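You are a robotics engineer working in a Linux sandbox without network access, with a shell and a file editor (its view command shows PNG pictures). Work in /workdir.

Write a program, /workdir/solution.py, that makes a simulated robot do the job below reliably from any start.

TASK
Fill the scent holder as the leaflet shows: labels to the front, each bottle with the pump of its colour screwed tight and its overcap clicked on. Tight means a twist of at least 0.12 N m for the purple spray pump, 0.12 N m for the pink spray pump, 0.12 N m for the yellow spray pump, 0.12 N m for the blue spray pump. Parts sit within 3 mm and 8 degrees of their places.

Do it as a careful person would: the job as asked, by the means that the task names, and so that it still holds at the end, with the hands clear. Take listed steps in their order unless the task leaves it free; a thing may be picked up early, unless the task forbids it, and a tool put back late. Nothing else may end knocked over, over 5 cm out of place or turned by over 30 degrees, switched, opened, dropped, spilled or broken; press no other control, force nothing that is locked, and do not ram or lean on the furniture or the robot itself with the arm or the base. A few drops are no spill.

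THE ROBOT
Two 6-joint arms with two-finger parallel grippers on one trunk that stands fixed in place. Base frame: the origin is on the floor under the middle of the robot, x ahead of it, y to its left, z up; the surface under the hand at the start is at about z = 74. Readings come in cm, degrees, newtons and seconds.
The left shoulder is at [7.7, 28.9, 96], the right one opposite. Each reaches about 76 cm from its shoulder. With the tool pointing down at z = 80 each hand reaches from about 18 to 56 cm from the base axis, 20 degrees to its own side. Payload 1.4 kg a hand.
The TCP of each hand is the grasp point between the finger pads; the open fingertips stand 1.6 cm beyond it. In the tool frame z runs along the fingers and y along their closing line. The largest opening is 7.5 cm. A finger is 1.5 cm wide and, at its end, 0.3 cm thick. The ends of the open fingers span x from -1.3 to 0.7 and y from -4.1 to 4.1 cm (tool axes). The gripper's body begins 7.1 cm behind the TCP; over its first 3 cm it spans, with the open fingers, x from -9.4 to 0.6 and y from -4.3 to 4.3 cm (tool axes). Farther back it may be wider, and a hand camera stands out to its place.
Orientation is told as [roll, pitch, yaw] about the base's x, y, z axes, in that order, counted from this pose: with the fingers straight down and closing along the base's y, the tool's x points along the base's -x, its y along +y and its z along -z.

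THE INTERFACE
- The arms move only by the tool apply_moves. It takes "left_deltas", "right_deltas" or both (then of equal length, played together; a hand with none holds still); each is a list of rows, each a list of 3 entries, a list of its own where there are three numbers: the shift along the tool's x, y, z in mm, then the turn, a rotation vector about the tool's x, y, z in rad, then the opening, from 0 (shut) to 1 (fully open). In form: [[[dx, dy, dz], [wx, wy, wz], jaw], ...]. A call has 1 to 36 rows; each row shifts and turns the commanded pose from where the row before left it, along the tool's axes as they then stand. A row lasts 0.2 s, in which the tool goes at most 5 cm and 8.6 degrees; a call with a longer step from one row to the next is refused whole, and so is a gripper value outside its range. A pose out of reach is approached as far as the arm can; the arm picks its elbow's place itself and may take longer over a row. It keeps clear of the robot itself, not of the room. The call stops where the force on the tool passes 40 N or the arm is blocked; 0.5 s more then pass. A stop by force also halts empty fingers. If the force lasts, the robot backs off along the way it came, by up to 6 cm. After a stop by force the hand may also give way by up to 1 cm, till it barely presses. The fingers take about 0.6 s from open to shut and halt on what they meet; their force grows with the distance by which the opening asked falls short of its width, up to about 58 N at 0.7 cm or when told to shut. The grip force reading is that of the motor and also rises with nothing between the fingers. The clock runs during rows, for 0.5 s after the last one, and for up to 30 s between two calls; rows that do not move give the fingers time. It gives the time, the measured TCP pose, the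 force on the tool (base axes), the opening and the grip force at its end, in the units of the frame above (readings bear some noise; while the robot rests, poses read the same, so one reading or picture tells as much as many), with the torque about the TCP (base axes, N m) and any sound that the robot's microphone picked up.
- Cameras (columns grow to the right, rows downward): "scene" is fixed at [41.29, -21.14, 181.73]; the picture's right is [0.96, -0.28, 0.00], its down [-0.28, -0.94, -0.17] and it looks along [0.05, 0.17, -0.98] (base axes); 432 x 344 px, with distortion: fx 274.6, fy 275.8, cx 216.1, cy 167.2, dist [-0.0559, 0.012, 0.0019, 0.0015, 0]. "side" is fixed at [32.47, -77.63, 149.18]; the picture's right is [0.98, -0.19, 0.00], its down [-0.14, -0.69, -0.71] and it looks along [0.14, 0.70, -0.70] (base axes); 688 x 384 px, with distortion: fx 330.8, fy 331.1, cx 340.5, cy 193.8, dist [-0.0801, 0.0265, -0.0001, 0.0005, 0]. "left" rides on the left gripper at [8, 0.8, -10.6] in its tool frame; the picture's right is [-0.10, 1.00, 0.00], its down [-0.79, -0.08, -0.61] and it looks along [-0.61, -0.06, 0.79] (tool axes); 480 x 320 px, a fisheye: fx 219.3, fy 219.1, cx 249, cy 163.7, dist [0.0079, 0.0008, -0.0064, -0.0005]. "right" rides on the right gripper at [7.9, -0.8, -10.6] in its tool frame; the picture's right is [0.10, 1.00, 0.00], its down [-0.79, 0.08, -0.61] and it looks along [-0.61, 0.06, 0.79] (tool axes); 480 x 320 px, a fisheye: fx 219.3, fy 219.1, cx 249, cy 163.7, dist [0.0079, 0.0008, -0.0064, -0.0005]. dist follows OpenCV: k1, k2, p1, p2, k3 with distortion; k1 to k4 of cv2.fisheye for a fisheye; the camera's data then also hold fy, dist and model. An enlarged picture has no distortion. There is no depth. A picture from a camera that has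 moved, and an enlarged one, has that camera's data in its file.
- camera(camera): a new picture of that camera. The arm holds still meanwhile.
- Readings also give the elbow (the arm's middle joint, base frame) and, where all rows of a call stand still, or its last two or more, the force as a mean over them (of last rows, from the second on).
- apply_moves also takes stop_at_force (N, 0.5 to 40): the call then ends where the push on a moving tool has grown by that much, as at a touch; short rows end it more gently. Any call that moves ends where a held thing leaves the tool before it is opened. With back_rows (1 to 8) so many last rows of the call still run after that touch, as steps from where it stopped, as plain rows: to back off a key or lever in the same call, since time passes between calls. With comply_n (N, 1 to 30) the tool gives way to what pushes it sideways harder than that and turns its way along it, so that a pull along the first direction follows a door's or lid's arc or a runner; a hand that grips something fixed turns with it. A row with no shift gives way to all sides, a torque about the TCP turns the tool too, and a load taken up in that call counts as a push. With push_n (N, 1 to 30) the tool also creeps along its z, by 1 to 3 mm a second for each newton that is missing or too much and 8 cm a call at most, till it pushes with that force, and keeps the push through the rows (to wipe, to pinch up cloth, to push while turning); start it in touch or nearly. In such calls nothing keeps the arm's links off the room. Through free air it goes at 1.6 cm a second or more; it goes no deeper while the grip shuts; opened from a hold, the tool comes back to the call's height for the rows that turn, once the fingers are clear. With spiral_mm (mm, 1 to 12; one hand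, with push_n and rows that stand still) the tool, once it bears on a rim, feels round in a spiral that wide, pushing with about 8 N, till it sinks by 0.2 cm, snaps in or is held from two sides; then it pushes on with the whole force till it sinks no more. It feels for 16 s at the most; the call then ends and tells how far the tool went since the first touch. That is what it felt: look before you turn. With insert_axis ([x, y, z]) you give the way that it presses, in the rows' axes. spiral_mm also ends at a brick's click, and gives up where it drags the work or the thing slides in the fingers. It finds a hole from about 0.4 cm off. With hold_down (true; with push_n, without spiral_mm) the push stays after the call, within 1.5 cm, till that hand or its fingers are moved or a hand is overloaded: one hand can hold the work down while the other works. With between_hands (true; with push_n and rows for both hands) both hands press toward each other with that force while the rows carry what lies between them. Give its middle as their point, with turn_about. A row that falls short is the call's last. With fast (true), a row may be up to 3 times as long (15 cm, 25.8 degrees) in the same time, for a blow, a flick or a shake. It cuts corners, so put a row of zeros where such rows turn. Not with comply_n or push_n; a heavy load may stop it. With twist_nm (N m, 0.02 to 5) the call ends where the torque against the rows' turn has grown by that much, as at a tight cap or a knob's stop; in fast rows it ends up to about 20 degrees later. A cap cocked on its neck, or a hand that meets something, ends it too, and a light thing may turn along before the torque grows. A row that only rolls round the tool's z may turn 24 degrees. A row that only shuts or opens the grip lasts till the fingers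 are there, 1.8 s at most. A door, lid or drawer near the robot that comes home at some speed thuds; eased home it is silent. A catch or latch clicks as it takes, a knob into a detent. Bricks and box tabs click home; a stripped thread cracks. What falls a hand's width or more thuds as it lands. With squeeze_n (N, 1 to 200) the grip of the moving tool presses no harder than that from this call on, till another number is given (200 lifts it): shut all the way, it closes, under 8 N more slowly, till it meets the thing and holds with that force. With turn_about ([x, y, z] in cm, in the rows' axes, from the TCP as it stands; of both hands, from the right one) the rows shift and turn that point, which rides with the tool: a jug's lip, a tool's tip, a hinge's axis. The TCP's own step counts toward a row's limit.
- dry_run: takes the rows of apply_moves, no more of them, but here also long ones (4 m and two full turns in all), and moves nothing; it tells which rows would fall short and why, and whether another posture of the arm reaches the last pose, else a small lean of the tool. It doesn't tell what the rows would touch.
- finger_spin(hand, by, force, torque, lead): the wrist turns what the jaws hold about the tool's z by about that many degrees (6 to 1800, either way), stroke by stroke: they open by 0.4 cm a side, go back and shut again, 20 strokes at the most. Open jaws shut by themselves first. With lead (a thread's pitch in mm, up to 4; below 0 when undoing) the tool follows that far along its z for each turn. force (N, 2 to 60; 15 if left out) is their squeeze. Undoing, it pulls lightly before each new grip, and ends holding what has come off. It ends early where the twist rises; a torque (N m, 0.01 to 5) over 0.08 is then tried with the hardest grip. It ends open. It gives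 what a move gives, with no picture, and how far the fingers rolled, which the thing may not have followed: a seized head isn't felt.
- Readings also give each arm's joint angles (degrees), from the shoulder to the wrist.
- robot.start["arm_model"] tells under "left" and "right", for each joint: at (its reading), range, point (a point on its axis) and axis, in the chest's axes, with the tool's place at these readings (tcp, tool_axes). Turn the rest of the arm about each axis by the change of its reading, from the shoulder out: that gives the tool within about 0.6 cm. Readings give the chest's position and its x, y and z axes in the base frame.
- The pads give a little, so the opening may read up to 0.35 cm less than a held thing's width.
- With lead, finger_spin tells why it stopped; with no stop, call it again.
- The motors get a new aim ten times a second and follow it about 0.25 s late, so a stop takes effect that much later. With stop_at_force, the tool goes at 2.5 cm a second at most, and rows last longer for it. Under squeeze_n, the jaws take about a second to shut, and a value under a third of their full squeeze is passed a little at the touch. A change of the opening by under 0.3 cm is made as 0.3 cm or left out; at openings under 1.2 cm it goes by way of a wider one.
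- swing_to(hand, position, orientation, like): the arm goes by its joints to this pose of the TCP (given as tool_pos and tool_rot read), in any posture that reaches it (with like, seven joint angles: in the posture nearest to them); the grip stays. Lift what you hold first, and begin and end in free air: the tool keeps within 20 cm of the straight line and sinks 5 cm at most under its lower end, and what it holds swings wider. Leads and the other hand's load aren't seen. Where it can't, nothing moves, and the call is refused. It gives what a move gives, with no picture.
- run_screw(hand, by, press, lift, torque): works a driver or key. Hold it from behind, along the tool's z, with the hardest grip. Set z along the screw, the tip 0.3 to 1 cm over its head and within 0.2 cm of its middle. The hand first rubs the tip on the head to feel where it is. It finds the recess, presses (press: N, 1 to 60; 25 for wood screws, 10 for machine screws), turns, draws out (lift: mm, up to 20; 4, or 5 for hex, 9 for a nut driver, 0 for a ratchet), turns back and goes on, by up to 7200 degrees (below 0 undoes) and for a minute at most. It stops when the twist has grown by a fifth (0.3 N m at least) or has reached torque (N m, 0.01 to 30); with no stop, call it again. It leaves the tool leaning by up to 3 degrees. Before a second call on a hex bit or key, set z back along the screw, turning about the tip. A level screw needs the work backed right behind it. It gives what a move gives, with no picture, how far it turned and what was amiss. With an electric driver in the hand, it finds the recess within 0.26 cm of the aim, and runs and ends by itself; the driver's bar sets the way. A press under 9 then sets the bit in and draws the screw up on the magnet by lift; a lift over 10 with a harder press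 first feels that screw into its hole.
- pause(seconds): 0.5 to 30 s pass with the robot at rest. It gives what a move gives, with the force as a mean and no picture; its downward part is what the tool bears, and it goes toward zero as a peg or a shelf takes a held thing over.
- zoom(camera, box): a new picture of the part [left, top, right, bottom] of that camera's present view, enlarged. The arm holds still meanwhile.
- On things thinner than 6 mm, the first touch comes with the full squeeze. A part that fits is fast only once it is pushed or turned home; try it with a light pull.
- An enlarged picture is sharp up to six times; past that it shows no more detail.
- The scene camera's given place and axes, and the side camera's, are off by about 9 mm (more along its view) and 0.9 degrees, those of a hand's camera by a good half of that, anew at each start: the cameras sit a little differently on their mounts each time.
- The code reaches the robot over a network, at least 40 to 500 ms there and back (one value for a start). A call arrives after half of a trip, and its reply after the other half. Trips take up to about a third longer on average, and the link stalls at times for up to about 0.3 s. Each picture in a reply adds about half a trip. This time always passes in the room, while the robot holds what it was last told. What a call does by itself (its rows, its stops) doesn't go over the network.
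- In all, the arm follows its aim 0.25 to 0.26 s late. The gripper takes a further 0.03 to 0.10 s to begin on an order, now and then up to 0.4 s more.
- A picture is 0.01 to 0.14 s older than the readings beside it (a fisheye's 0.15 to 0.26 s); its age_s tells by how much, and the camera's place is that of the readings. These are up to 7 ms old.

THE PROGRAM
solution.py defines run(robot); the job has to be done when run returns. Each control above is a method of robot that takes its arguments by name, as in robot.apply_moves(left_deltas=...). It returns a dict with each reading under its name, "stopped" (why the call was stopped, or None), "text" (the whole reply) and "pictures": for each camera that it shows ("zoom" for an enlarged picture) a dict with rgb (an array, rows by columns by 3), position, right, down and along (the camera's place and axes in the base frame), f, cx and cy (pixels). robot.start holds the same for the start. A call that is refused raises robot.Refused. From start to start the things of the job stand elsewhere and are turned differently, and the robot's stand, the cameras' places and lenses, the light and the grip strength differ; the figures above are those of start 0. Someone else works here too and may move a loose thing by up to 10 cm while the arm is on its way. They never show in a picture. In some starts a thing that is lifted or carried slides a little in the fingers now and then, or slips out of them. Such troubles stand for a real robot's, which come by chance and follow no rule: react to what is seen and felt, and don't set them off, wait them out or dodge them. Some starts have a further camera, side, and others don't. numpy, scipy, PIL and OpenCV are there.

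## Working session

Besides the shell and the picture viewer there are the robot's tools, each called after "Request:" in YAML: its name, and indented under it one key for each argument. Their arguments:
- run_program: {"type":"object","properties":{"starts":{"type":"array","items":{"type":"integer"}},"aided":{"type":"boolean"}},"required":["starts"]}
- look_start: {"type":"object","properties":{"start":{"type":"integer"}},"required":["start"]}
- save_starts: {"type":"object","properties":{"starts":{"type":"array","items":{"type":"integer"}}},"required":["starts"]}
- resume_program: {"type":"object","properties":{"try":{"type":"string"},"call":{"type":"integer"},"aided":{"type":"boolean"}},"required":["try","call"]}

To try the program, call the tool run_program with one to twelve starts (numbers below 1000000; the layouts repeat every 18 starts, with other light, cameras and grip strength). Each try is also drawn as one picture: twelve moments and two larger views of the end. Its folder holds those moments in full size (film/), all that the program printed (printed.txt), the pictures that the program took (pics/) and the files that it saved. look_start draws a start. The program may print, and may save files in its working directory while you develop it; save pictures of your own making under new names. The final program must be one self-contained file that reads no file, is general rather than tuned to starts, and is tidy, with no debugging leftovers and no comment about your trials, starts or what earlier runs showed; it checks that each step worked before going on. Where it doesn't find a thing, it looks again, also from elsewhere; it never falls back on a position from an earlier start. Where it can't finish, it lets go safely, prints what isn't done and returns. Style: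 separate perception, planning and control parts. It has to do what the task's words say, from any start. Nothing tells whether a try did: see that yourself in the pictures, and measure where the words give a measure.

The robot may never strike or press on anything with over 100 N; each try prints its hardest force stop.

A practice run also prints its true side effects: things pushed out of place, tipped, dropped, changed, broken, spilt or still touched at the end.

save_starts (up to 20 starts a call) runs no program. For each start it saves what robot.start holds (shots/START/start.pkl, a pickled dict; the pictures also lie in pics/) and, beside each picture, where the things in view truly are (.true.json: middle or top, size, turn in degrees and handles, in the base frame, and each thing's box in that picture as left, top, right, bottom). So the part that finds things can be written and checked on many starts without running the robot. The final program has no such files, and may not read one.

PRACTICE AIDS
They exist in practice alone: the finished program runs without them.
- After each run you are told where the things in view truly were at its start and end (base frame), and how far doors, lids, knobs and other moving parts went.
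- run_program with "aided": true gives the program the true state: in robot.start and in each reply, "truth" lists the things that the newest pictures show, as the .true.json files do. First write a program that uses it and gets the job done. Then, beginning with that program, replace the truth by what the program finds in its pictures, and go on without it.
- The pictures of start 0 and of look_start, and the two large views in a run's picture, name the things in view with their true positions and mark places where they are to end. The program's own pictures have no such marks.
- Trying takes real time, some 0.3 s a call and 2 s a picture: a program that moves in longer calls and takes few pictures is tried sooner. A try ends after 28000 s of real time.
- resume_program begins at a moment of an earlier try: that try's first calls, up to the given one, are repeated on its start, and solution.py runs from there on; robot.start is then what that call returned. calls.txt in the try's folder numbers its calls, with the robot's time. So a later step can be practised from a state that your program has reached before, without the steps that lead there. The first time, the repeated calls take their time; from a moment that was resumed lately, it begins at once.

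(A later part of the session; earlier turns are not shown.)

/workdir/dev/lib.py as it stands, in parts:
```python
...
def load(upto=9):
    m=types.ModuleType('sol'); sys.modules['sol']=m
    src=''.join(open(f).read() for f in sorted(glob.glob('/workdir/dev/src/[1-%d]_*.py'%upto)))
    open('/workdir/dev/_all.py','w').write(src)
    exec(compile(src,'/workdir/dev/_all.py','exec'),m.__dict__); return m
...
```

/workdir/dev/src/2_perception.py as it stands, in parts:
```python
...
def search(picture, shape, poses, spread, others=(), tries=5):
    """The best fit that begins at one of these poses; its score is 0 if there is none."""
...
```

Request:
run_program:
  starts: [55,56,57,59,60,61,63,64,66,67,69,70]

```text
start 55: the program ran to its end; ended at 2376 s after 1288 calls; force stops 0; side effects: none; picture: runs/043_start55/film.png
truly, at the start (base frame, cm): purple scent bottle middle [66.8, 29.3, 78.9], turned -93.0 degrees; pink scent bottle middle [40.2, 13.3, 78.9], turned -84.0 degrees; yellow scent bottle middle [40.2, 26.4, 78.9], turned -107.0 degrees; blue scent bottle middle [47.2, 16.7, 78.9], turned -72.0 degrees; purple spray pump middle [57.4, -42.5, 80.0], turned -71.0 degrees; purple overcap middle [39.3, -38.2, 75.5], turned -68.0 degrees; pink spray pump middle [53.8, -31.9, 80.0], turned -71.0 degrees; pink overcap middle [34.2, -41.7, 75.5], turned -66.0 degrees; yellow spray pump middle [59.2, -47.8, 80.0], turned -71.0 degrees; yellow overcap middle [43.5, -31.0, 75.5], turned 150.0 degrees; blue spray pump middle [55.6, -37.2, 80.0], turned -71.0 degrees; blue overcap middle [41.7, -44.2, 75.5], turned -90.0 degrees; pump stand middle [56.5, -39.8, 77.7], turned -71.0 degrees
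truly, at the end (base frame, cm): purple scent bottle middle [48.0, 4.8, 79.7], turned -92.0 degrees; pink scent bottle middle [48.0, -2.4, 79.7], turned -93.0 degrees; yellow scent bottle middle [48.0, -9.6, 79.7], turned -93.0 degrees; blue scent bottle middle [48.0, -16.8, 79.7], turned -93.0 degrees; purple spray pump middle [48.0, 4.8, 81.9], turned 15.0 degrees; purple overcap middle [48.0, 4.8, 86.4], turned 48.0 degrees; pink spray pump middle [48.0, -2.4, 81.9], turned -50.0 degrees; pink overcap middle [48.0, -2.4, 86.4], turned -88.0 degrees; yellow spray pump middle [48.0, -9.6, 81.9], turned -98.0 degrees; yellow overcap middle [48.0, -9.6, 86.4], turned 170.0 degrees; blue spray pump middle [48.0, -16.8, 81.9], turned -55.0 degrees; blue overcap middle [48.0, -16.8, 86.4], turned -82.0 degrees; pump stand middle [56.4, -39.8, 77.7], turned -71.0 degrees
The holder is filled.

start 56: the program ran to its end; ended at 2717 s after 1293 calls; force stops 0; side effects: none; picture: runs/043_start56/film.png
truly, at the start (base frame, cm): purple scent bottle middle [60.9, 31.0, 78.9], turned -6.0 degrees; pink scent bottle middle [35.0, 25.5, 78.9], turned 174.0 degrees; yellow scent bottle middle [52.6, 33.4, 78.9], turned -40.0 degrees; blue scent bottle middle [45.7, 22.7, 78.9], turned -97.0 degrees; purple spray pump middle [58.2, -31.1, 80.0], turned -88.0 degrees; purple overcap middle [40.6, -26.6, 75.5], turned -113.0 degrees; pink spray pump middle [57.7, -19.9, 80.0], turned -88.0 degrees; pink overcap middle [34.6, -35.1, 75.5], turned -59.0 degrees; yellow spray pump middle [58.4, -36.7, 80.0], turned -88.0 degrees; yellow overcap middle [37.5, -15.2, 75.5], turned -104.0 degrees; blue spray pump middle [58.0, -25.5, 80.0], turned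 -88.0 degrees; blue overcap middle [36.1, -26.7, 75.5], turned -83.0 degrees; pump stand middle [58.1, -28.3, 77.7], turned -88.0 degrees
truly, at the end (base frame, cm): purple scent bottle middle [48.0, 9.8, 79.7], turned -92.0 degrees; pink scent bottle middle [48.0, 2.6, 79.7], turned -93.0 degrees; yellow scent bottle middle [47.9, -4.7, 79.7], turned -92.0 degrees; blue scent bottle middle [48.0, -11.8, 79.7], turned -93.0 degrees; purple spray pump middle [48.0, 9.8, 81.9], turned -35.0 degrees; purple overcap middle [48.0, 9.8, 86.4], turned -32.0 degrees; pink spray pump middle [48.0, 2.6, 81.9], turned -55.0 degrees; pink overcap middle [48.0, 2.6, 86.4], turned -118.0 degrees; yellow spray pump middle [47.9, -4.7, 81.9], turned -102.0 degrees; yellow overcap middle [47.9, -4.7, 86.4], turned -161.0 degrees; blue spray pump middle [48.0, -11.8, 81.9], turned -92.0 degrees; blue overcap middle [48.0, -11.8, 86.4], turned -164.0 degrees
The holder is filled.

start 57: the program ran to its end; ended at 2858 s after 1433 calls; force stops 0; side effects: none; picture: runs/043_start57/film.png
truly, at the start (base frame, cm): purple scent bottle middle [58.0, 32.4, 78.9], turned -32.0 degrees; pink scent bottle middle [44.6, 19.3, 78.9], turned -133.0 degrees; yellow scent bottle middle [35.4, 15.0, 78.9], turned -148.0 degrees; blue scent bottle middle [60.6, 21.0, 78.9], turned -12.0 degrees; purple spray pump middle [56.5, -42.1, 80.0], turned -85.0 degrees; purple overcap middle [38.5, -36.3, 75.5], turned -83.0 degrees; pink spray pump middle [55.6, -30.9, 80.0], turned -85.0 degrees; pink overcap middle [37.6, -42.7, 75.5], turned -94.0 degrees; yellow spray pump middle [57.0, -47.6, 80.0], turned -85.0 degrees; yellow overcap middle [38.4, -16.0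, 75.5], turned 101.0 degrees; blue spray pump middle [56.1, -36.5, 80.0], turned -85.0 degrees; blue overcap middle [42.9, -34.5, 75.5], turned -8.0 degrees; pump stand middle [56.3, -39.3, 77.7], turned -85.0 degrees
truly, at the end (base frame, cm): purple scent bottle middle [48.0, 4.8, 79.7], turned -92.0 degrees; pink scent bottle middle [48.0, -2.4, 79.7], turned -93.0 degrees; yellow scent bottle middle [48.0, -9.6, 79.7], turned -90.0 degrees; blue scent bottle middle [48.0, -16.8, 79.7], turned -93.0 degrees; purple spray pump middle [48.0, 4.8, 81.9], turned 17.0 degrees; purple overcap middle [48.0, 4.8, 86.4], turned -140.0 degrees; pink spray pump middle [48.0, -2.4, 81.9], turned -24.0 degrees; pink overcap middle [48.0, -2.4, 86.4], turned -110.0 degrees; yellow spray pump middle [48.0, -9.6, 81.9], turned -57.0 degrees; yellow overcap middle [48.0, -9.6, 86.4], turned 121.0 degrees; blue spray pump middle [48.0, -16.8, 81.9], turned -58.0 degrees; blue overcap middle [48.0, -16.8, 86.4], turned 4.0 degrees; pump stand middle [56.3, -39.3, 77.7], turned -85.0 degrees
The holder is filled.

start 59: the program ran to its end; ended at 2571 s after 1309 calls; force stops 0; side effects: none; picture: runs/043_start59/film.png
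truly, at the start (base frame, cm): purple scent bottle middle [58.0, 30.3, 78.9], turned -61.0 degrees; pink scent bottle middle [39.7, 20.8, 78.9], turned -90.0 degrees; yellow scent bottle middle [37.3, 36.1, 78.9], turned -55.0 degrees; blue scent bottle middle [48.0, 25.0, 78.9], turned -151.0 degrees; purple spray pump middle [58.5, -39.2, 80.0], turned -63.0 degrees; purple overcap middle [37.8, -20.1, 75.5], turned -83.0 degrees; pink spray pump middle [53.5, -29.2, 80.0], turned -63.0 degrees; pink overcap middle [34.7, -38.2, 75.5], turned -119.0 degrees; yellow spray pump middle [61.0, -44.2, 80.0], turned -63.0 degrees; yellow overcap middle [51.5, -19.6, 75.5], turned -51.0 degrees; blue spray pump middle [56.0, -34.2, 80.0], turned -63.0 degrees; blue overcap middle [35.7, -29.0, 75.5], turned -109.0 degrees; pump stand middle [57.3, -36.7, 77.7], turned -63.0 degrees
truly, at the end (base frame, cm): purple scent bottle middle [48.0, 9.8, 79.7], turned -92.0 degrees; pink scent bottle middle [48.0, 2.6, 79.7], turned -93.0 degrees; yellow scent bottle middle [48.0, -4.6, 79.7], turned -93.0 degrees; blue scent bottle middle [48.0, -11.8, 79.7], turned -92.0 degrees; purple spray pump middle [48.0, 9.8, 81.9], turned -70.0 degrees; purple overcap middle [48.0, 9.8, 86.4], turned -95.0 degrees; pink spray pump middle [48.0, 2.6, 81.9], turned -58.0 degrees; pink overcap middle [48.0, 2.6, 86.4], turned 16.0 degrees; yellow spray pump middle [48.0, -4.6, 81.9], turned 19.0 degrees; yellow overcap middle [48.0, -4.6, 86.4], turned 31.0 degrees; blue spray pump middle [48.0, -11.8, 81.9], turned -68.0 degrees; blue overcap middle [48.0, -11.8, 86.4], turned 8.0 degrees; pump stand middle [57.3, -36.7, 77.7], turned -63.0 degrees
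The holder is filled.

start 60: the program ran to its end; ended at 2491 s after 1296 calls; force stops 0; side effects: none; picture: runs/043_start60/film.png
truly, at the start (base frame, cm): purple scent bottle middle [53.6, 33.5, 78.9], turned -49.0 degrees; pink scent bottle middle [57.8, 7.2, 78.9], turned -90.0 degrees; yellow scent bottle middle [45.7, 17.9, 78.9], turned -179.0 degrees; blue scent bottle middle [57.1, 17.4, 78.9], turned -87.0 degrees; purple spray pump middle [53.9, -41.7, 80.0], turned -90.0 degrees; purple overcap middle [41.2, -24.7, 75.5], turned -74.0 degrees; pink spray pump middle [53.8, -30.5, 80.0], turned -90.0 degrees; pink overcap middle [35.0, -39.9, 75.5], turned -116.0 degrees; yellow spray pump middle [53.9, -47.3, 80.0], turned -90.0 degrees; yellow overcap middle [43.1, -29.6, 75.5], turned -119.0 degrees; blue spray pump middle [53.9, -36.1, 80.0], turned -90.0 degrees; blue overcap middle [36.4, -31.8, 75.5], turned -82.0 degrees; pump stand middle [53.9, -38.9, 77.7], turned -90.0 degrees
truly, at the end (base frame, cm): purple scent bottle middle [47.9, 4.7, 79.7], turned -90.0 degrees; pink scent bottle middle [48.0, -2.4, 79.7], turned -92.0 degrees; yellow scent bottle middle [48.0, -9.6, 79.7], turned -93.0 degrees; blue scent bottle middle [48.0, -16.8, 79.7], turned -93.0 degrees; purple spray pump middle [47.9, 4.7, 81.9], turned 19.0 degrees; purple overcap middle [47.9, 4.7, 86.4], turned -143.0 degrees; pink spray pump middle [48.0, -2.4, 81.9], turned -49.0 degrees; pink overcap middle [48.0, -2.4, 86.4], turned -174.0 degrees; yellow spray pump middle [48.0, -9.6, 81.9], turned -60.0 degrees; yellow overcap middle [48.0, -9.6, 86.4], turned -100.0 degrees; blue spray pump middle [48.0, -16.8, 81.9],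 turned -69.0 degrees; blue overcap middle [48.0, -16.8, 86.4], turned -165.0 degrees; pump stand middle [53.8, -38.9, 77.7], turned -90.0 degrees
The holder is filled.

start 61: the program ran to its end; ended at 2433 s after 1295 calls; force stops 0; side effects: none; picture: runs/043_start61/film.png
truly, at the start (base frame, cm): purple scent bottle middle [62.0, 29.2, 78.9], turned -67.0 degrees; pink scent bottle middle [33.8, 14.1, 78.9], turned 148.0 degrees; yellow scent bottle middle [51.4, 29.1, 78.9], turned -20.0 degrees; blue scent bottle middle [51.7, 21.2, 78.9], turned 110.0 degrees; purple spray pump middle [52.8, -36.0, 80.0], turned -97.0 degrees; purple overcap middle [33.9, -17.8, 75.5], turned -65.0 degrees; pink spray pump middle [54.1, -24.9, 80.0], turned -97.0 degrees; pink overcap middle [38.9, -35.9, 75.5], turned -63.0 degrees; yellow spray pump middle [52.1, -41.6, 80.0], turned -97.0 degrees; yellow overcap middle [38.3, -23.9, 75.5], turned -83.0 degrees; blue spray pump middle [53.4, -30.5, 80.0], turned -97.0 degrees; blue overcap middle [43.4, -41.7, 75.5], turned -103.0 degrees; pump stand middle [53.1, -33.3, 77.7], turned -97.0 degrees
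truly, at the end (base frame, cm): purple scent bottle middle [48.0, 9.8, 79.7], turned -93.0 degrees; pink scent bottle middle [48.0, 2.6, 79.7], turned -93.0 degrees; yellow scent bottle middle [48.0, -4.6, 79.7], turned -92.0 degrees; blue scent bottle middle [48.0, -11.8, 79.7], turned -93.0 degrees; purple spray pump middle [48.0, 9.8, 81.9], turned 21.0 degrees; purple overcap middle [48.0, 9.8, 86.4], turned 21.0 degrees; pink spray pump middle [48.0, 2.6, 81.9], turned -61.0 degrees; pink overcap middle [48.0, 2.6, 86.4], turned -82.0 degrees; yellow spray pump middle [48.0, -4.6, 81.9], turned -53.0 degrees; yellow overcap middle [48.0, -4.6, 86.4], turned 178.0 degrees; blue spray pump middle [48.0, -11.8, 81.9], turned -63.0 degrees; blue overcap middle [48.0, -11.8, 86.4], turned -82.0 degrees; pump stand middle [53.1, -33.3, 77.7], turned -97.0 degrees
The holder is filled.

start 63: the program ran to its end; ended at 2681 s after 1363 calls; force stops 0; side effects: none; picture: runs/043_start63/film.png
truly, at the start (base frame, cm): purple scent bottle middle [65.6, 39.1, 78.9], turned -52.0 degrees; pink scent bottle middle [57.4, 17.7, 78.9], turned -133.0 degrees; yellow scent bottle middle [45.2, 37.0, 78.9], turned 56.0 degrees; blue scent bottle middle [48.8, 29.7, 78.9], turned 17.0 degrees; purple spray pump middle [63.7, -31.5, 80.0], turned -53.0 degrees; purple overcap middle [38.8, -13.6, 75.5], turned -74.0 degrees; pink spray pump middle [56.9, -22.7, 80.0], turned -53.0 degrees; pink overcap middle [47.4, -37.9, 75.5], turned 115.0 degrees; yellow spray pump middle [67.1, -36.0, 80.0], turned -53.0 degrees; yellow overcap middle [41.1, -21.1, 75.5], turned 146.0 degrees; blue spray pump middle [60.3, -27.1, 80.0], turned -53.0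 degrees; blue overcap middle [47.7, -22.8, 75.5], turned -85.0 degrees; leaflet middle [72.2, 6.7, 87.3], turned -92.0 degrees; pump stand middle [62.0, -29.3, 77.7], turned -53.0 degrees
truly, at the end (base frame, cm): purple scent bottle middle [48.0, 14.8, 79.7], turned -92.0 degrees; pink scent bottle middle [48.0, 7.6, 79.7], turned -92.0 degrees; yellow scent bottle middle [48.0, 0.4, 79.7], turned -93.0 degrees; blue scent bottle middle [48.0, -6.8, 79.7], turned -92.0 degrees; purple spray pump middle [48.0, 14.8, 81.9], turned -43.0 degrees; purple overcap middle [48.0, 14.8, 86.4], turned -3.0 degrees; pink spray pump middle [48.0, 7.6, 81.9], turned 28.0 degrees; pink overcap middle [48.0, 7.6, 86.4], turned 165.0 degrees; yellow spray pump middle [48.0, 0.4, 81.9], turned -66.0 degrees; yellow overcap middle [48.0, 0.4, 86.4], turned -176.0 degrees; blue spray pump middle [48.0, -6.8, 81.9], turned -66.0 degrees; blue overcap middle [48.0, -6.8, 86.4], turned -56.0 degrees
The holder is filled.

start 64: the program ran to its end; ended at 2689 s after 1308 calls; force stops 0; side effects: none; picture: runs/043_start64/film.png
truly, at the start (base frame, cm): purple scent bottle middle [55.6, 43.1, 78.9], turned -80.0 degrees; pink scent bottle middle [42.2, 26.6, 78.9], turned -133.0 degrees; yellow scent bottle middle [45.4, 33.7, 78.9], turned -91.0 degrees; blue scent bottle middle [66.5, 29.1, 78.9], turned 95.0 degrees; purple spray pump middle [57.9, -28.3, 80.0], turned -82.0 degrees; purple overcap middle [35.3, -26.2, 75.5], turned -72.0 degrees; pink spray pump middle [56.2, -17.2, 80.0], turned -82.0 degrees; pink overcap middle [32.8, -34.2, 75.5], turned -78.0 degrees; yellow spray pump middle [58.7, -33.8, 80.0], turned -82.0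 degrees; yellow overcap middle [41.2, -9.4, 75.5], turned -72.0 degrees; blue spray pump middle [57.0, -22.8, 80.0], turned -82.0 degrees; blue overcap middle [48.8, -26.0, 75.5], turned -55.0 degrees; pump stand middle [57.5, -25.5, 77.7], turned -82.0 degrees
truly, at the end (base frame, cm): purple scent bottle middle [48.0, 14.8, 79.7], turned -92.0 degrees; pink scent bottle middle [48.0, 7.6, 79.7], turned -93.0 degrees; yellow scent bottle middle [47.9, 0.4, 79.7], turned -91.0 degrees; blue scent bottle middle [48.0, -6.8, 79.7], turned -93.0 degrees; purple spray pump middle [48.0, 14.8, 81.9], turned -35.0 degrees; purple overcap middle [48.0, 14.8, 86.4], turned 4.0 degrees; pink spray pump middle [48.0, 7.6, 81.9], turned -55.0 degrees; pink overcap middle [48.0, 7.6, 86.4], turned 48.0 degrees; yellow spray pump middle [47.9, 0.4, 81.9], turned -42.0 degrees; yellow overcap middle [47.9, 0.4, 86.4], turned 18.0 degrees; blue spray pump middle [48.0, -6.8, 81.9], turned -55.0 degrees; blue overcap middle [48.0, -6.8, 86.4], turned -40.0 degrees
The holder is filled.

start 66: the program ran to its end; ended at 2306 s after 1220 calls; force stops 0; side effects: none; picture: runs/043_start66/film.png
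truly, at the start (base frame, cm): purple scent bottle middle [58.4, 41.5, 78.9], turned -31.0 degrees; pink scent bottle middle [38.0, 24.7, 78.9], turned -50.0 degrees; yellow scent bottle middle [47.1, 32.6, 78.9], turned -93.0 degrees; blue scent bottle middle [55.1, 21.0, 78.9], turned -77.0 degrees; purple spray pump middle [60.5, -34.5, 80.0], turned -81.0 degrees; purple overcap middle [40.5, -20.5, 75.5], turned 22.0 degrees; pink spray pump middle [58.7, -23.5, 80.0], turned -81.0 degrees; pink overcap middle [46.3, -27.5, 75.5], turned -105.0 degrees; yellow spray pump middle [61.4, -40.0, 80.0], turned -81.0 degrees; yellow overcap middle [52.5, -14.9, 75.5], turned -100.0 degrees; blue spray pump middle [59.6, -29.0, 80.0], turned -81.0 degrees; blue overcap middle [40.4, -35.8, 75.5], turned -78.0 degrees; pump stand middle [60.1, -31.8, 77.7], turned -81.0 degrees; leaflet middle [76.2, 7.3, 87.3], turned -96.0 degrees
truly, at the end (base frame, cm): purple scent bottle middle [48.0, 14.8, 79.7], turned -92.0 degrees; pink scent bottle middle [48.0, 7.6, 79.7], turned -92.0 degrees; yellow scent bottle middle [48.0, 0.4, 79.7], turned -93.0 degrees; blue scent bottle middle [48.0, -6.8, 79.7], turned -93.0 degrees; purple spray pump middle [48.0, 14.8, 81.9], turned -44.0 degrees; purple overcap middle [48.0, 14.8, 86.4], turned 111.0 degrees; pink spray pump middle [48.0, 7.6, 81.9], turned -63.0 degrees; pink overcap middle [48.0, 7.6, 86.4], turned -72.0 degrees; yellow spray pump middle [48.0, 0.4, 81.9], turned -56.0 degrees; yellow overcap middle [48.0, 0.4, 86.4], turned 178.0 degrees; blue spray pump middle [48.0, -6.8, 81.9], turned -92.0 degrees; blue overcap middle [48.0, -6.8, 86.4], turned -40.0 degrees
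The holder is filled.

start 67: the program ran to its end; ended at 3117 s after 1587 calls; force stops 0; side effects: none; picture: runs/043_start67/film.png
truly, at the start (base frame, cm): purple scent bottle middle [58.0, 30.5, 78.9], turned 61.0 degrees; pink scent bottle middle [37.4, 11.0, 78.9], turned -71.0 degrees; yellow scent bottle middle [35.6, 26.2, 78.9], turned 161.0 degrees; blue scent bottle middle [45.9, 16.0, 78.9], turned -73.0 degrees; purple spray pump middle [54.2, -46.8, 80.0], turned -99.0 degrees; purple overcap middle [32.8, -34.4, 75.5], turned -94.0 degrees; pink spray pump middle [56.0, -35.7, 80.0], turned -99.0 degrees; pink overcap middle [39.8, -48.3, 75.5], turned 84.0 degrees; yellow spray pump middle [53.4, -52.3, 80.0], turned -99.0 degrees; yellow overcap middle [50.9, -25.9, 75.5], turned -111.0 degrees; blue spray pump middle [55.1, -41.3, 80.0], turned -99.0 degrees; blue overcap middle [34.9, -43.8, 75.5], turned -92.0 degrees; pump stand middle [54.7, -44.0, 77.7], turned -99.0 degrees
truly, at the end (base frame, cm): purple scent bottle middle [48.0, 4.8, 79.7], turned -93.0 degrees; pink scent bottle middle [48.0, -2.4, 79.7], turned -93.0 degrees; yellow scent bottle middle [47.9, -9.6, 79.7], turned -90.0 degrees; blue scent bottle middle [48.0, -16.8, 79.7], turned -93.0 degrees; purple spray pump middle [48.0, 4.8, 81.9], turned -40.0 degrees; purple overcap middle [48.0, 4.8, 86.4], turned 27.0 degrees; pink spray pump middle [48.0, -2.4, 81.9], turned 170.0 degrees; pink overcap middle [48.0, -2.4, 86.4], turned 105.0 degrees; yellow spray pump middle [47.9, -9.6, 81.9], turned -83.0 degrees; yellow overcap middle [47.9, -9.6, 86.4], turned -83.0 degrees; blue spray pump middle [48.0, -16.8, 81.9], turned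 -92.0 degrees; blue overcap middle [48.0, -16.8, 86.4], turned -146.0 degrees; pump stand middle [54.6, -44.0, 77.7], turned -99.0 degrees
The holder is filled.

start 69: the program ran to its end; ended at 2629 s after 1283 calls; force stops 0; side effects: none; picture: runs/043_start69/film.png
truly, at the start (base frame, cm): purple scent bottle middle [55.1, 22.8, 78.9], turned -52.0 degrees; pink scent bottle middle [35.5, 1.5, 78.9], turned 80.0 degrees; yellow scent bottle middle [42.5, 20.7, 78.9], turned -93.0 degrees; blue scent bottle middle [56.7, 0.9, 78.9], turned -112.0 degrees; purple spray pump middle [55.5, -41.4, 80.0], turned -114.0 degrees; purple overcap middle [34.6, -41.1, 75.5], turned -66.0 degrees; pink spray pump middle [60.0, -31.2, 80.0], turned -114.0 degrees; pink overcap middle [53.8, -53.5, 75.5], turned -63.0 degrees; yellow spray pump middle [53.2, -46.5, 80.0], turned -114.0 degrees; yellow overcap middle [38.9, -29.5, 75.5], turned -87.0 degrees; blue spray pump middle [57.7, -36.3, 80.0], turned -114.0 degrees; blue overcap middle [39.9, -44.0, 75.5], turned 146.0 degrees; pump stand middle [56.6, -38.8, 77.7], turned -114.0 degrees
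truly, at the end (base frame, cm): purple scent bottle middle [48.0, -0.2, 79.7], turned -93.0 degrees; pink scent bottle middle [48.0, -7.4, 79.7], turned -92.0 degrees; yellow scent bottle middle [48.0, -14.6, 79.7], turned -92.0 degrees; blue scent bottle middle [48.0, -21.8, 79.7], turned -93.0 degrees; purple spray pump middle [48.0, -0.2, 81.9], turned -108.0 degrees; purple overcap middle [48.0, -0.2, 86.4], turned -112.0 degrees; pink spray pump middle [48.0, -7.4, 81.9], turned -90.0 degrees; pink overcap middle [48.0, -7.4, 86.4], turned -151.0 degrees; yellow spray pump middle [48.0, -14.6, 81.9], turned -89.0 degrees; yellow overcap middle [48.0, -14.6, 86.4], turned -70.0 degrees; blue spray pump middle [48.0, -21.8, 81.9], turned -107.0 degrees; blue overcap middle [48.0, -21.8, 86.4], turned 141.0 degrees; pump stand middle [56.6, -38.8, 77.7], turned -114.0 degrees
The holder is filled.

start 70: the program ran to its end; ended at 2724 s after 1344 calls; force stops 0; side effects: none; picture: runs/043_start70/film.png
truly, at the start (base frame, cm): purple scent bottle middle [65.2, 30.7, 78.9], turned -62.0 degrees; pink scent bottle middle [33.4, 29.9, 78.9], turned -123.0 degrees; yellow scent bottle middle [50.9, 41.1, 78.9], turned -71.0 degrees; blue scent bottle middle [51.6, 32.3, 78.9], turned -169.0 degrees; purple spray pump middle [55.5, -35.1, 80.0], turned -115.0 degrees; purple overcap middle [40.7, -14.9, 75.5], turned -99.0 degrees; pink spray pump middle [60.3, -25.0, 80.0], turned -115.0 degrees; pink overcap middle [35.0, -33.1, 75.5], turned -96.0 degrees; yellow spray pump middle [53.2, -40.2, 80.0], turned -115.0 degrees; yellow overcap middle [55.9, -8.6, 75.5], turned -65.0 degrees; blue spray pump middle [57.9, -30.1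, 80.0], turned -115.0 degrees; blue overcap middle [41.1, -24.3, 75.5], turned -85.0 degrees; pump stand middle [56.7, -32.6, 77.7], turned -115.0 degrees
truly, at the end (base frame, cm): purple scent bottle middle [48.0, 14.8, 79.7], turned -93.0 degrees; pink scent bottle middle [47.9, 7.5, 79.7], turned -91.0 degrees; yellow scent bottle middle [48.0, 0.4, 79.7], turned -93.0 degrees; blue scent bottle middle [48.0, -6.8, 79.7], turned -93.0 degrees; purple spray pump middle [48.0, 14.8, 81.9], turned -59.0 degrees; purple overcap middle [48.0, 14.8, 86.4], turned -17.0 degrees; pink spray pump middle [47.9, 7.5, 81.9], turned -41.0 degrees; pink overcap middle [47.9, 7.5, 86.4], turned -147.0 degrees; yellow spray pump middle [48.0, 0.4, 81.9], turned -49.0 degrees; yellow overcap middle [48.0, 0.4, 86.4], turned -150.0 degrees; blue spray pump middle [48.0, -6.8, 81.9], turned -96.0 degrees; blue overcap middle [48.0, -6.8, 86.4], turned -88.0 degrees
The holder is filled.
```

```bash
cd /workdir && for d in runs/043_*; do echo "== $d $(grep -c -i 'click\|snap' $d/log.txt) $(grep -i 'TEXT' $d/log.txt | sed 's/.*TEXT//' | sort | uniq -c | tr '\n' ';' | cut -c1-250)"; grep -E "SETBACK|STOP|EXC|FAILED|MOVED" $d/log.txt | cut -c1-170; done; python3 - <<'EOF'
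import glob,re
for f in sorted(glob.glob('/workdir/runs/043_*/log.txt')):
    tw=[];out=[]
    for l in open(f):
        m=re.search(r'twist (\S+)',l)
        if m: tw.append(float(m.group(1)))
        if 'DONE' in l and 'pump' in l: out.append('%.2f/%.2f(%.2f)'%(tw[-2],tw[-1],sorted(tw)[len(tw)//3])); tw=[]
    print(f.split('/')[-2],*out)
EOF
```

```text
== runs/043_start55 12       4  heard: snap;
[982 1874s] SETBACK the purple cap is not where it was ['install', 'carry', 'pick', 'locate']
== runs/043_start56 12       4  heard: snap;
== runs/043_start57 12       4  heard: snap;      1  right hand out of reach, approached as far as the arm can: row 1 (row 1: the arm can't take that pose from this posture; short by 0.0 cm and 3.0 degrees);
[1136 2334s] SETBACK the right arm fell short of a pose ['cover', 'release', 'set_jaw', 'send']
== runs/043_start59 12       4  heard: snap;
[885 1830s] SETBACK the purple cap is not where it was ['install', 'carry', 'pick', 'locate']
== runs/043_start60 12       4  heard: snap;
== runs/043_start61 12       4  heard: snap;
== runs/043_start63 12       4  heard: snap;
== runs/043_start64 12       4  heard: snap;
[1151 2388s] SETBACK the yellow cap is not where it was ['install', 'carry', 'pick', 'locate']
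== runs/043_start66 12       4  heard: snap;      1  left hand out of reach, approached as far as the arm can: row 1 (row 1: the arm can't take that pose from this posture; short by 0.0 cm and 3.0 degrees);
[978 1880s] SETBACK the left arm fell short of a pose ['cover', 'release', 'set_jaw', 'send']
== runs/043_start67 12       4  heard: snap;
[745 1462s] SETBACK the pink pump is not in its place ['screw', 'sight', '<lambda>', 'sight_stack']
== runs/043_start69 12       4  heard: snap;
== runs/043_start70 11       4  heard: snap;
043_start55 0.39/0.37(0.06) 0.31/0.33(0.05) 0.26/0.34(0.05) 0.26/0.39(0.05)
043_start56 0.27/0.37(0.04) 0.28/0.21(0.02) 0.30/0.27(0.06) 0.29/0.27(0.04)
043_start57 0.22/0.48(0.04) 0.30/0.48(0.05) 0.33/0.47(0.05) 0.36/0.41(0.05)
043_start59 0.23/0.50(0.05) 0.35/0.33(0.03) 0.36/0.50(0.05) 0.27/0.44(0.05)
043_start60 0.36/0.29(0.04) 0.31/0.42(0.05) 0.30/0.33(0.04) 0.29/0.33(0.04)
043_start61 0.42/0.44(0.04) 0.26/0.33(0.04) 0.31/0.44(0.06) 0.27/0.42(0.05)
043_start63 0.26/0.33(0.05) 0.25/0.26(0.06) 0.29/0.52(0.04) 0.25/0.26(0.05)
043_start64 0.30/0.39(0.06) 0.25/0.37(0.07) 0.38/0.40(0.03) 0.23/0.27(0.03)
043_start66 0.23/0.26(0.04) 0.31/0.24(0.05) 0.28/0.45(0.06) 0.42/0.45(0.07)
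043_start67 0.28/0.30(0.04) 0.43/0.53(0.07) 0.29/0.40(0.05) 0.56/0.34(0.04)
043_start69 0.25/0.23(0.03) 0.26/0.33(0.05) 0.43/0.29(0.03) 0.24/0.32(0.04)
043_start70 0.31/0.36(0.06) 0.44/0.63(0.05) 0.30/0.37(0.04) 0.39/0.50(0.05)
```

View /workdir/runs/043_start67/film.png

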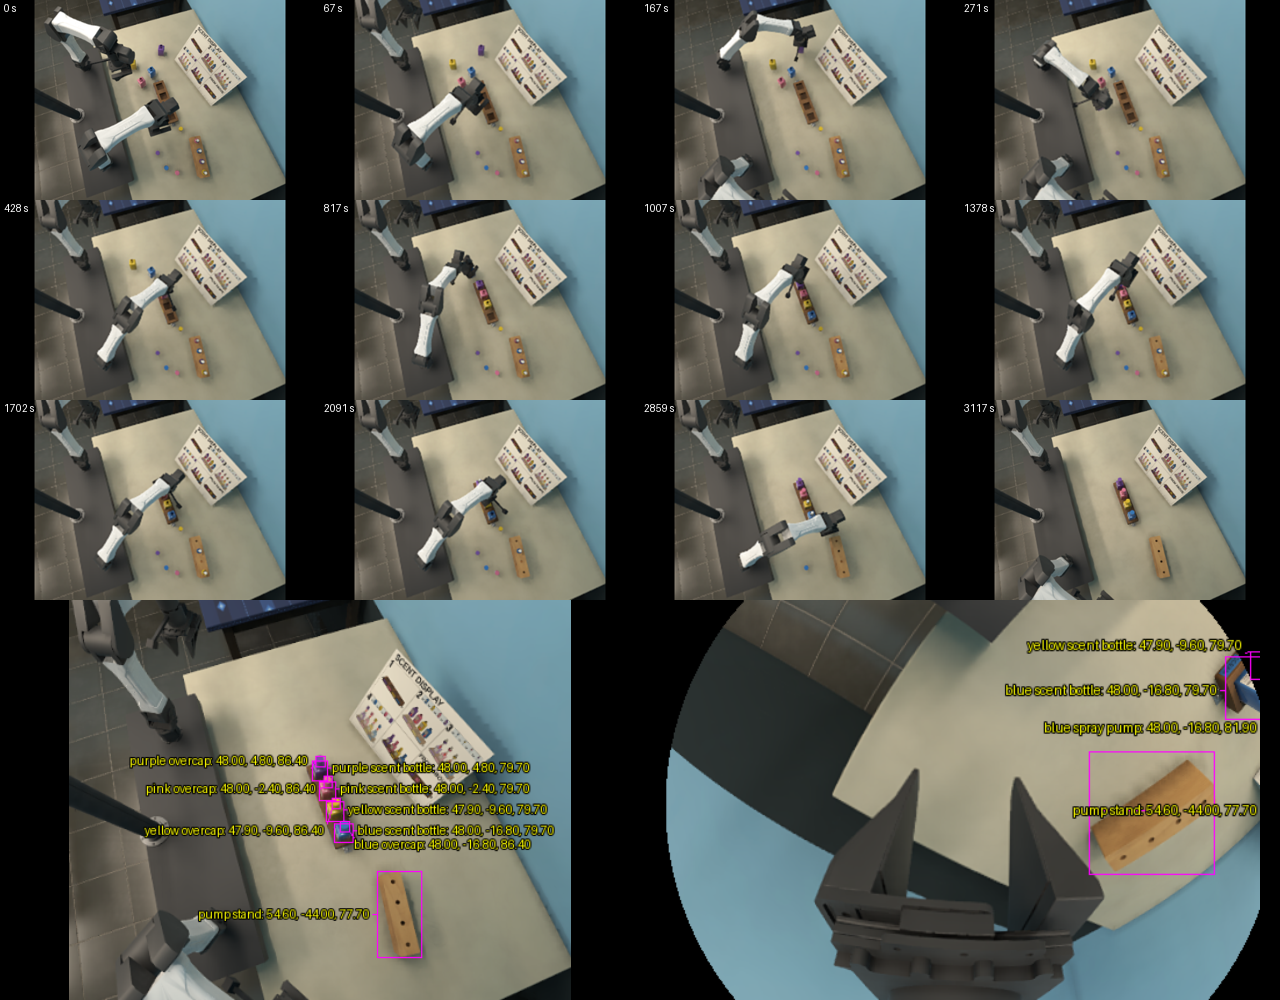

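```bash
cd /workdir/dev && grep -il crack ../runs/0[234]*/log.txt | wc -l; cat > t63.py <<'EOF'
import pickle,sys,numpy as np
np.set_printoptions(precision=1,suppress=True,linewidth=200)
for run in sys.argv[1:]:
    raw=pickle.load(open('/workdir/runs/%s/raw.pkl'%run,'rb')); st={s[0]:s for s in pickle.load(open('/workdir/runs/%s/states.pkl'%run,'rb'))}
    for i,(n,name,a,r) in enumerate(raw):
        if 'out of reach' in r['text']:
            h='left' if 'left_deltas' in a else 'right'; print(run)
            for n2,name2,a2,r2 in raw[i-2:i+4]:
                if h+'_joint angles' in r2: print(n2,name2,np.array(r2[h+'_joint angles'])[[0,1,3,4,5,6]],np.array(r2[h+'_tool_pos']),np.array(r2[h+'_wrist_force']),r2[h+'_gripper_width'],'slack',np.degrees(st[n2][3]-st[n2][2]) if n2 in st else '')
            break
EOF
python3 t63.py 043_start57 043_start66 041_start36 041_start44 039_start28; awk -F'[][ ]' '$2>=740 && $2<=770' ../runs/043_start67/log.txt | cut -c1-150 | head -50
```

```text
0
043_start57
1133 apply_moves [ 41.7  50.5  56.8  47.  102.2  24. ] [47.7  4.8 87.8] [-5.7 -5.   2.3] 2.46 slack [-0.2  2.9 -0.9  0.9  0.1  0.2]
1134 apply_moves [ 41.7  50.5  56.8  47.  102.2  24. ] [47.8  4.8 87.8] [-6.9 -5.8  2.8] 2.46 slack [-0.1  3.2 -0.9  0.9  0.1  0.2]
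1135 apply_moves [ 41.7  50.4  56.8  47.  102.2  24. ] [47.8  4.9 88. ] [-0.2  0.7  0.1] 5.16 slack 
1136 swing_to [ 41.7  50.4  56.8  47.  102.2  24. ] [47.8  4.9 88. ] [-0.4 -0.1  0.1] 5.16 slack 
1137 apply_moves [ 41.7  50.4  56.8  47.  102.2  24. ] [47.8  4.9 88. ] [ 0.  -0.1 -1.2] 5.16 slack [-0. -0.  0.  0.  0. -0.]
1138 apply_moves [ 41.7  50.4  52.5  51.4 102.2  24. ] [47.8  4.9 89.8] [-2.9 -3.6 -1.7] 5.16 slack [-0.  -0.7 -0.2  0.2  0.  -0. ]
043_start66
975 apply_moves [ 26.   26.4  97.5  32.4 115.2  45.7] [47.5 14.4 87.9] [-2.4  0.9  1.4] 2.41 slack [-0.1  1.5 -0.7  0.8  0.3  0.1]
976 apply_moves [ 25.9  26.7  97.5  32.1 115.2  45.7] [47.6 14.4 87.8] [-6.3  3.6  4.4] 2.41 slack [ 0.   2.7 -0.7  1.2  0.3  0.1]
977 apply_moves [ 26.   26.6  97.4  32.1 115.2  45.7] [47.7 14.3 88. ] [-1.  -0.8 -0.4] 5.21 slack 
978 swing_to [ 26.   26.6  97.4  32.1 115.2  45.7] [47.7 14.3 88. ] [-0.4 -0.7  0.5] 5.21 slack 
979 apply_moves [ 26.   26.6  97.4  32.1 115.2  45.7] [47.7 14.3 88. ] [ 0.1 -0.7  0.7] 5.21 slack [ 0.  0. -0. -0. -0.  0.]
980 apply_moves [ 26.1  24.4  94.4  36.2 115.2  45.7] [47.9 14.2 90.6] [ 0.5 -0.3 -0.8] 5.21 slack [-0.1 -0.1 -0.3  0.4 -0.   0. ]
041_start36
847 apply_moves [ 52.2  39.3 102.   -0.8 159.2  53.3] [46.2 -1.4 86.6] [-4.6 -3.9  5.5] 2.54 slack [-0.1  2.3  0.6 -0.8 -0.1 -0.6]
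848 apply_moves [ 52.3  39.6 101.9  -1.4 159.9  53.2] [46.3 -1.4 86.6] [-4.  -3.8  6. ] 2.54 slack [-0.2  2.4  0.6 -0.2 -0.8 -0.5]
849 apply_moves [ 52.4  39.4 101.8  -1.2 160.   53.3] [46.2 -1.3 86.8] [-0.7  0.1  0.4] 4.35 slack 
850 swing_to [ 52.4  39.4 101.8  -1.2 160.   53.3] [46.2 -1.3 86.8] [-0.2 -0.4  1.2] 4.35 slack 
851 apply_moves [ 52.4  39.4 101.8  -1.2 160.   53.3] [46.2 -1.3 86.8] [0.2 0.2 0.3] 4.35 slack [-0.  0.  0.  0.  0. -0.]
852 apply_moves [ 52.4  37.  100.9   2.1 160.   53.2] [46.3 -1.3 88.7] [0.9 0.3 0. ] 4.35 slack [ 0.  -0.7 -0.5  0.6 -0.   0.1]
041_start44
1368 apply_moves [ 46.8  34.8 111.4 -32.1 106.3   5.6] [47.  -7.4 87. ] [-2.8  2.4  3.5] 2.58 slack [-0.2  2.   0.3 -0.   0.3 -0.3]
1369 apply_moves [ 46.8  35.1 111.5 -32.8 106.5   5.6] [47.1 -7.5 87. ] [-2.   3.2  4.2] 2.58 slack [-0.2  2.1  0.2  0.7  0.1 -0.3]
1370 apply_moves [ 46.9  35.  111.4 -32.8 106.6   5.6] [47.1 -7.5 87.1] [-0.5 -0.4  0.7] 4.28 slack 
1371 swing_to [ 46.8  35.  111.4 -32.8 106.5   5.6] [47.1 -7.5 87.1] [-0.1 -0.3 -0.1] 4.28 slack 
1372 apply_moves [ 46.8  35.  111.4 -32.8 106.5   5.6] [47.1 -7.5 87.1] [-0.3 -0.2 -0.4] 4.28 slack [ 0.1  0.  -0.  -0.   0.1 -0. ]
1373 apply_moves [ 46.8  32.2 110.6 -29.2 106.5   5.5] [47.  -7.4 89. ] [ 0.4 -1.6 -1.7] 4.28 slack [ 0.  -0.7 -0.5  0.4  0.1  0.1]
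039_start28
1032 apply_moves [ 27.5  24.1 103.3  25.3 118.3  47.2] [47.4 14.2 87.6] [-3.7  1.3  2.6] 2.44 slack [-0.   2.7 -1.3  0.7  0.4 -0.1]
1033 apply_moves [ 27.5  24.3 103.3  25.2 118.4  47.2] [47.4 14.2 87.5] [-6.3  2.5  4.5] 2.44 slack [-0.   3.1 -1.2  0.9  0.3 -0.1]
1034 apply_moves [ 27.5  24.1 103.2  25.2 118.4  47.2] [47.5 14.2 87.8] [-0.8  0.2 -0.2] 5.22 slack 
1035 swing_to [ 27.5  24.1 103.2  25.2 118.4  47.2] [47.5 14.2 87.8] [-0.8 -0.2  0. ] 5.22 slack 
1036 apply_moves [ 27.5  24.1 103.2  25.2 118.4  47.2] [47.5 14.2 87.8] [ 0.3  0.4 -0.2] 5.22 slack [0. 0. 0. 0. 0. 0.]
1037 apply_moves [ 27.5  22.6 100.7  29.6 118.4  47.2] [47.4 14.2 89.6] [ 0.5 -0.1 -0.8] 5.22 slack [-0.  -0.6 -0.6  0.3  0.  -0. ]
[740 1450s]     fit pink 0.73 xyz [49.04 -2.6  74.9 ] yaw -90.7 lean 3.9
[740 1450s]   stack 0.00 xyz [49.04 -2.6  74.9 ] yaw -90.7 lean 3.9
[740 1450s]     line_up [2.28 0.63 0.88] -> [2.28 0.63 0.88] in 0
[740 1450s]     plunge 0.02 [ 2.15  0.52 -0.02] [-1.5  0.   1.2] in 0
[740 1450s] FED pink pump 0.90 tries 1 [0.13 0.1 ]
[740 1450s] release right
[743 1456s] screw pink pump
[743 1456s] Stroke(hand='right', lean=30, first=np.int64(110), last=np.int64(-45))
[743 1456s] go right xyz [48.9 -3.1 91.4] head 110 lean 30
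[745 1462s]     fit pink 0.57 xyz [48.77 -2.38 74.71] yaw -90.6 lean 0.1
[745 1462s]     axis fit  9.83 0.15
[745 1462s] SETBACK the pink pump is not in its place ['screw', 'sight', '<lambda>', 'sight_stack']
[745 1462s] TROUBLE pink pump ['the pink pump is not in its place']
[745 1462s] CHECKPOINT rec
[745 1462s] recover pink pump
[746 1466s] withdraw right
[746 1466s] find pink pump
[746 1466s] go right xyz [ 19. -50.  97.] head -58 lean 0
[758 1478s]     fit pink 0.65 xyz [30.01 -4.31 75.71] yaw 32.2 lean 105.0
[758 1478s]     fit pink 0.41 xyz [28.77 -5.4  75.71] yaw -132.4 lean 105.0
[758 1478s]     fit pink 0.44 xyz [30.08 -3.86 75.71] yaw 58.6 lean 105.0
[758 1478s]     fit pink 0.40 xyz [29.02 -5.03 75.35] yaw 123.7 lean 90.0
[758 1478s]     fit pink 0.88 xyz [29.94 -4.11 75.35] yaw 32.2 lean 90.0
[758 1478s] SURVEY ['pink pump'] missing []
[758 1478s] spot pink pump [29.17 -4.76 75.35]
[758 1478s] go right xyz [25.4 -8.  90.4] head 47 lean 10
[761 1493s]     search pink 0.00 None
[761 1493s]     search pink 0.69 xyz [30.06 -3.58 75.76] yaw 41.6 lean 105.0
[761 1493s]     fit pink 0.89 xyz [30.07 -3.69 75.43] yaw 55.5 lean 90.1
[761 1493s]     fit pink 0.51 xyz [30.61 -3.21 75.41] yaw 70.8 lean 117.6
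[761 1493s]     fit pink 0.91 xyz [30.06 -3.7  75.44] yaw -50.2 lean 90.0
[761 1493s]     fit pink 0.94 xyz [30.07 -3.69 75.44] yaw 129.1 lean 90.2
[761 1493s]     fit pink 0.54 xyz [30.49 -3.31 75.78] yaw 23.9 lean 121.4
[761 1493s]     search pink 0.81 xyz [30.03 -3.6  75.37] yaw -157.2 lean 90.0
[761 1493s] inspect pink pump
[761 1493s] go right xyz [27.5 -5.9 85.5] head 47 lean 20
[763 1496s]     search pink 0.83 xyz [30.06 -3.81 75.4 ] yaw -148.1 lean 89.0
[763 1496s]     looks pink pump [0.] xyz [30.06 -3.81 75.4 ] yaw -140.3 lean 89.0
[763 1496s] PLAN pink pump xyz [30.06 -3.81 75.35] yaw -140.3 lean 89.0 right w2.7 h1.2 skew 0 xyz [29.1 -4.6 76.3] head 40 lean 1 xyz [ 37.2  -24.76 
[763 1496s] pick right pink pump right
[763 1496s] go right xyz [29.1 -4.6 81.8] head 40 lean 1
[765 1507s]     search pink 0.87 xyz [30.03 -3.88 75.51] yaw -104.1 lean 89.6
[767 1510s]     settle [-0.24 -0.25 -0.75] -> [0.08 0.08 0.1 ] 0.11 in 1
[769 1512s]     search pink 0.96 xyz [30.16 -3.84 75.47] yaw 140.4 lean 89.9
[769 1512s]     settle [ 0.13  0.09 -0.  ] -> [ 0.13  0.09 -0.  ] 0.16 in 0
```

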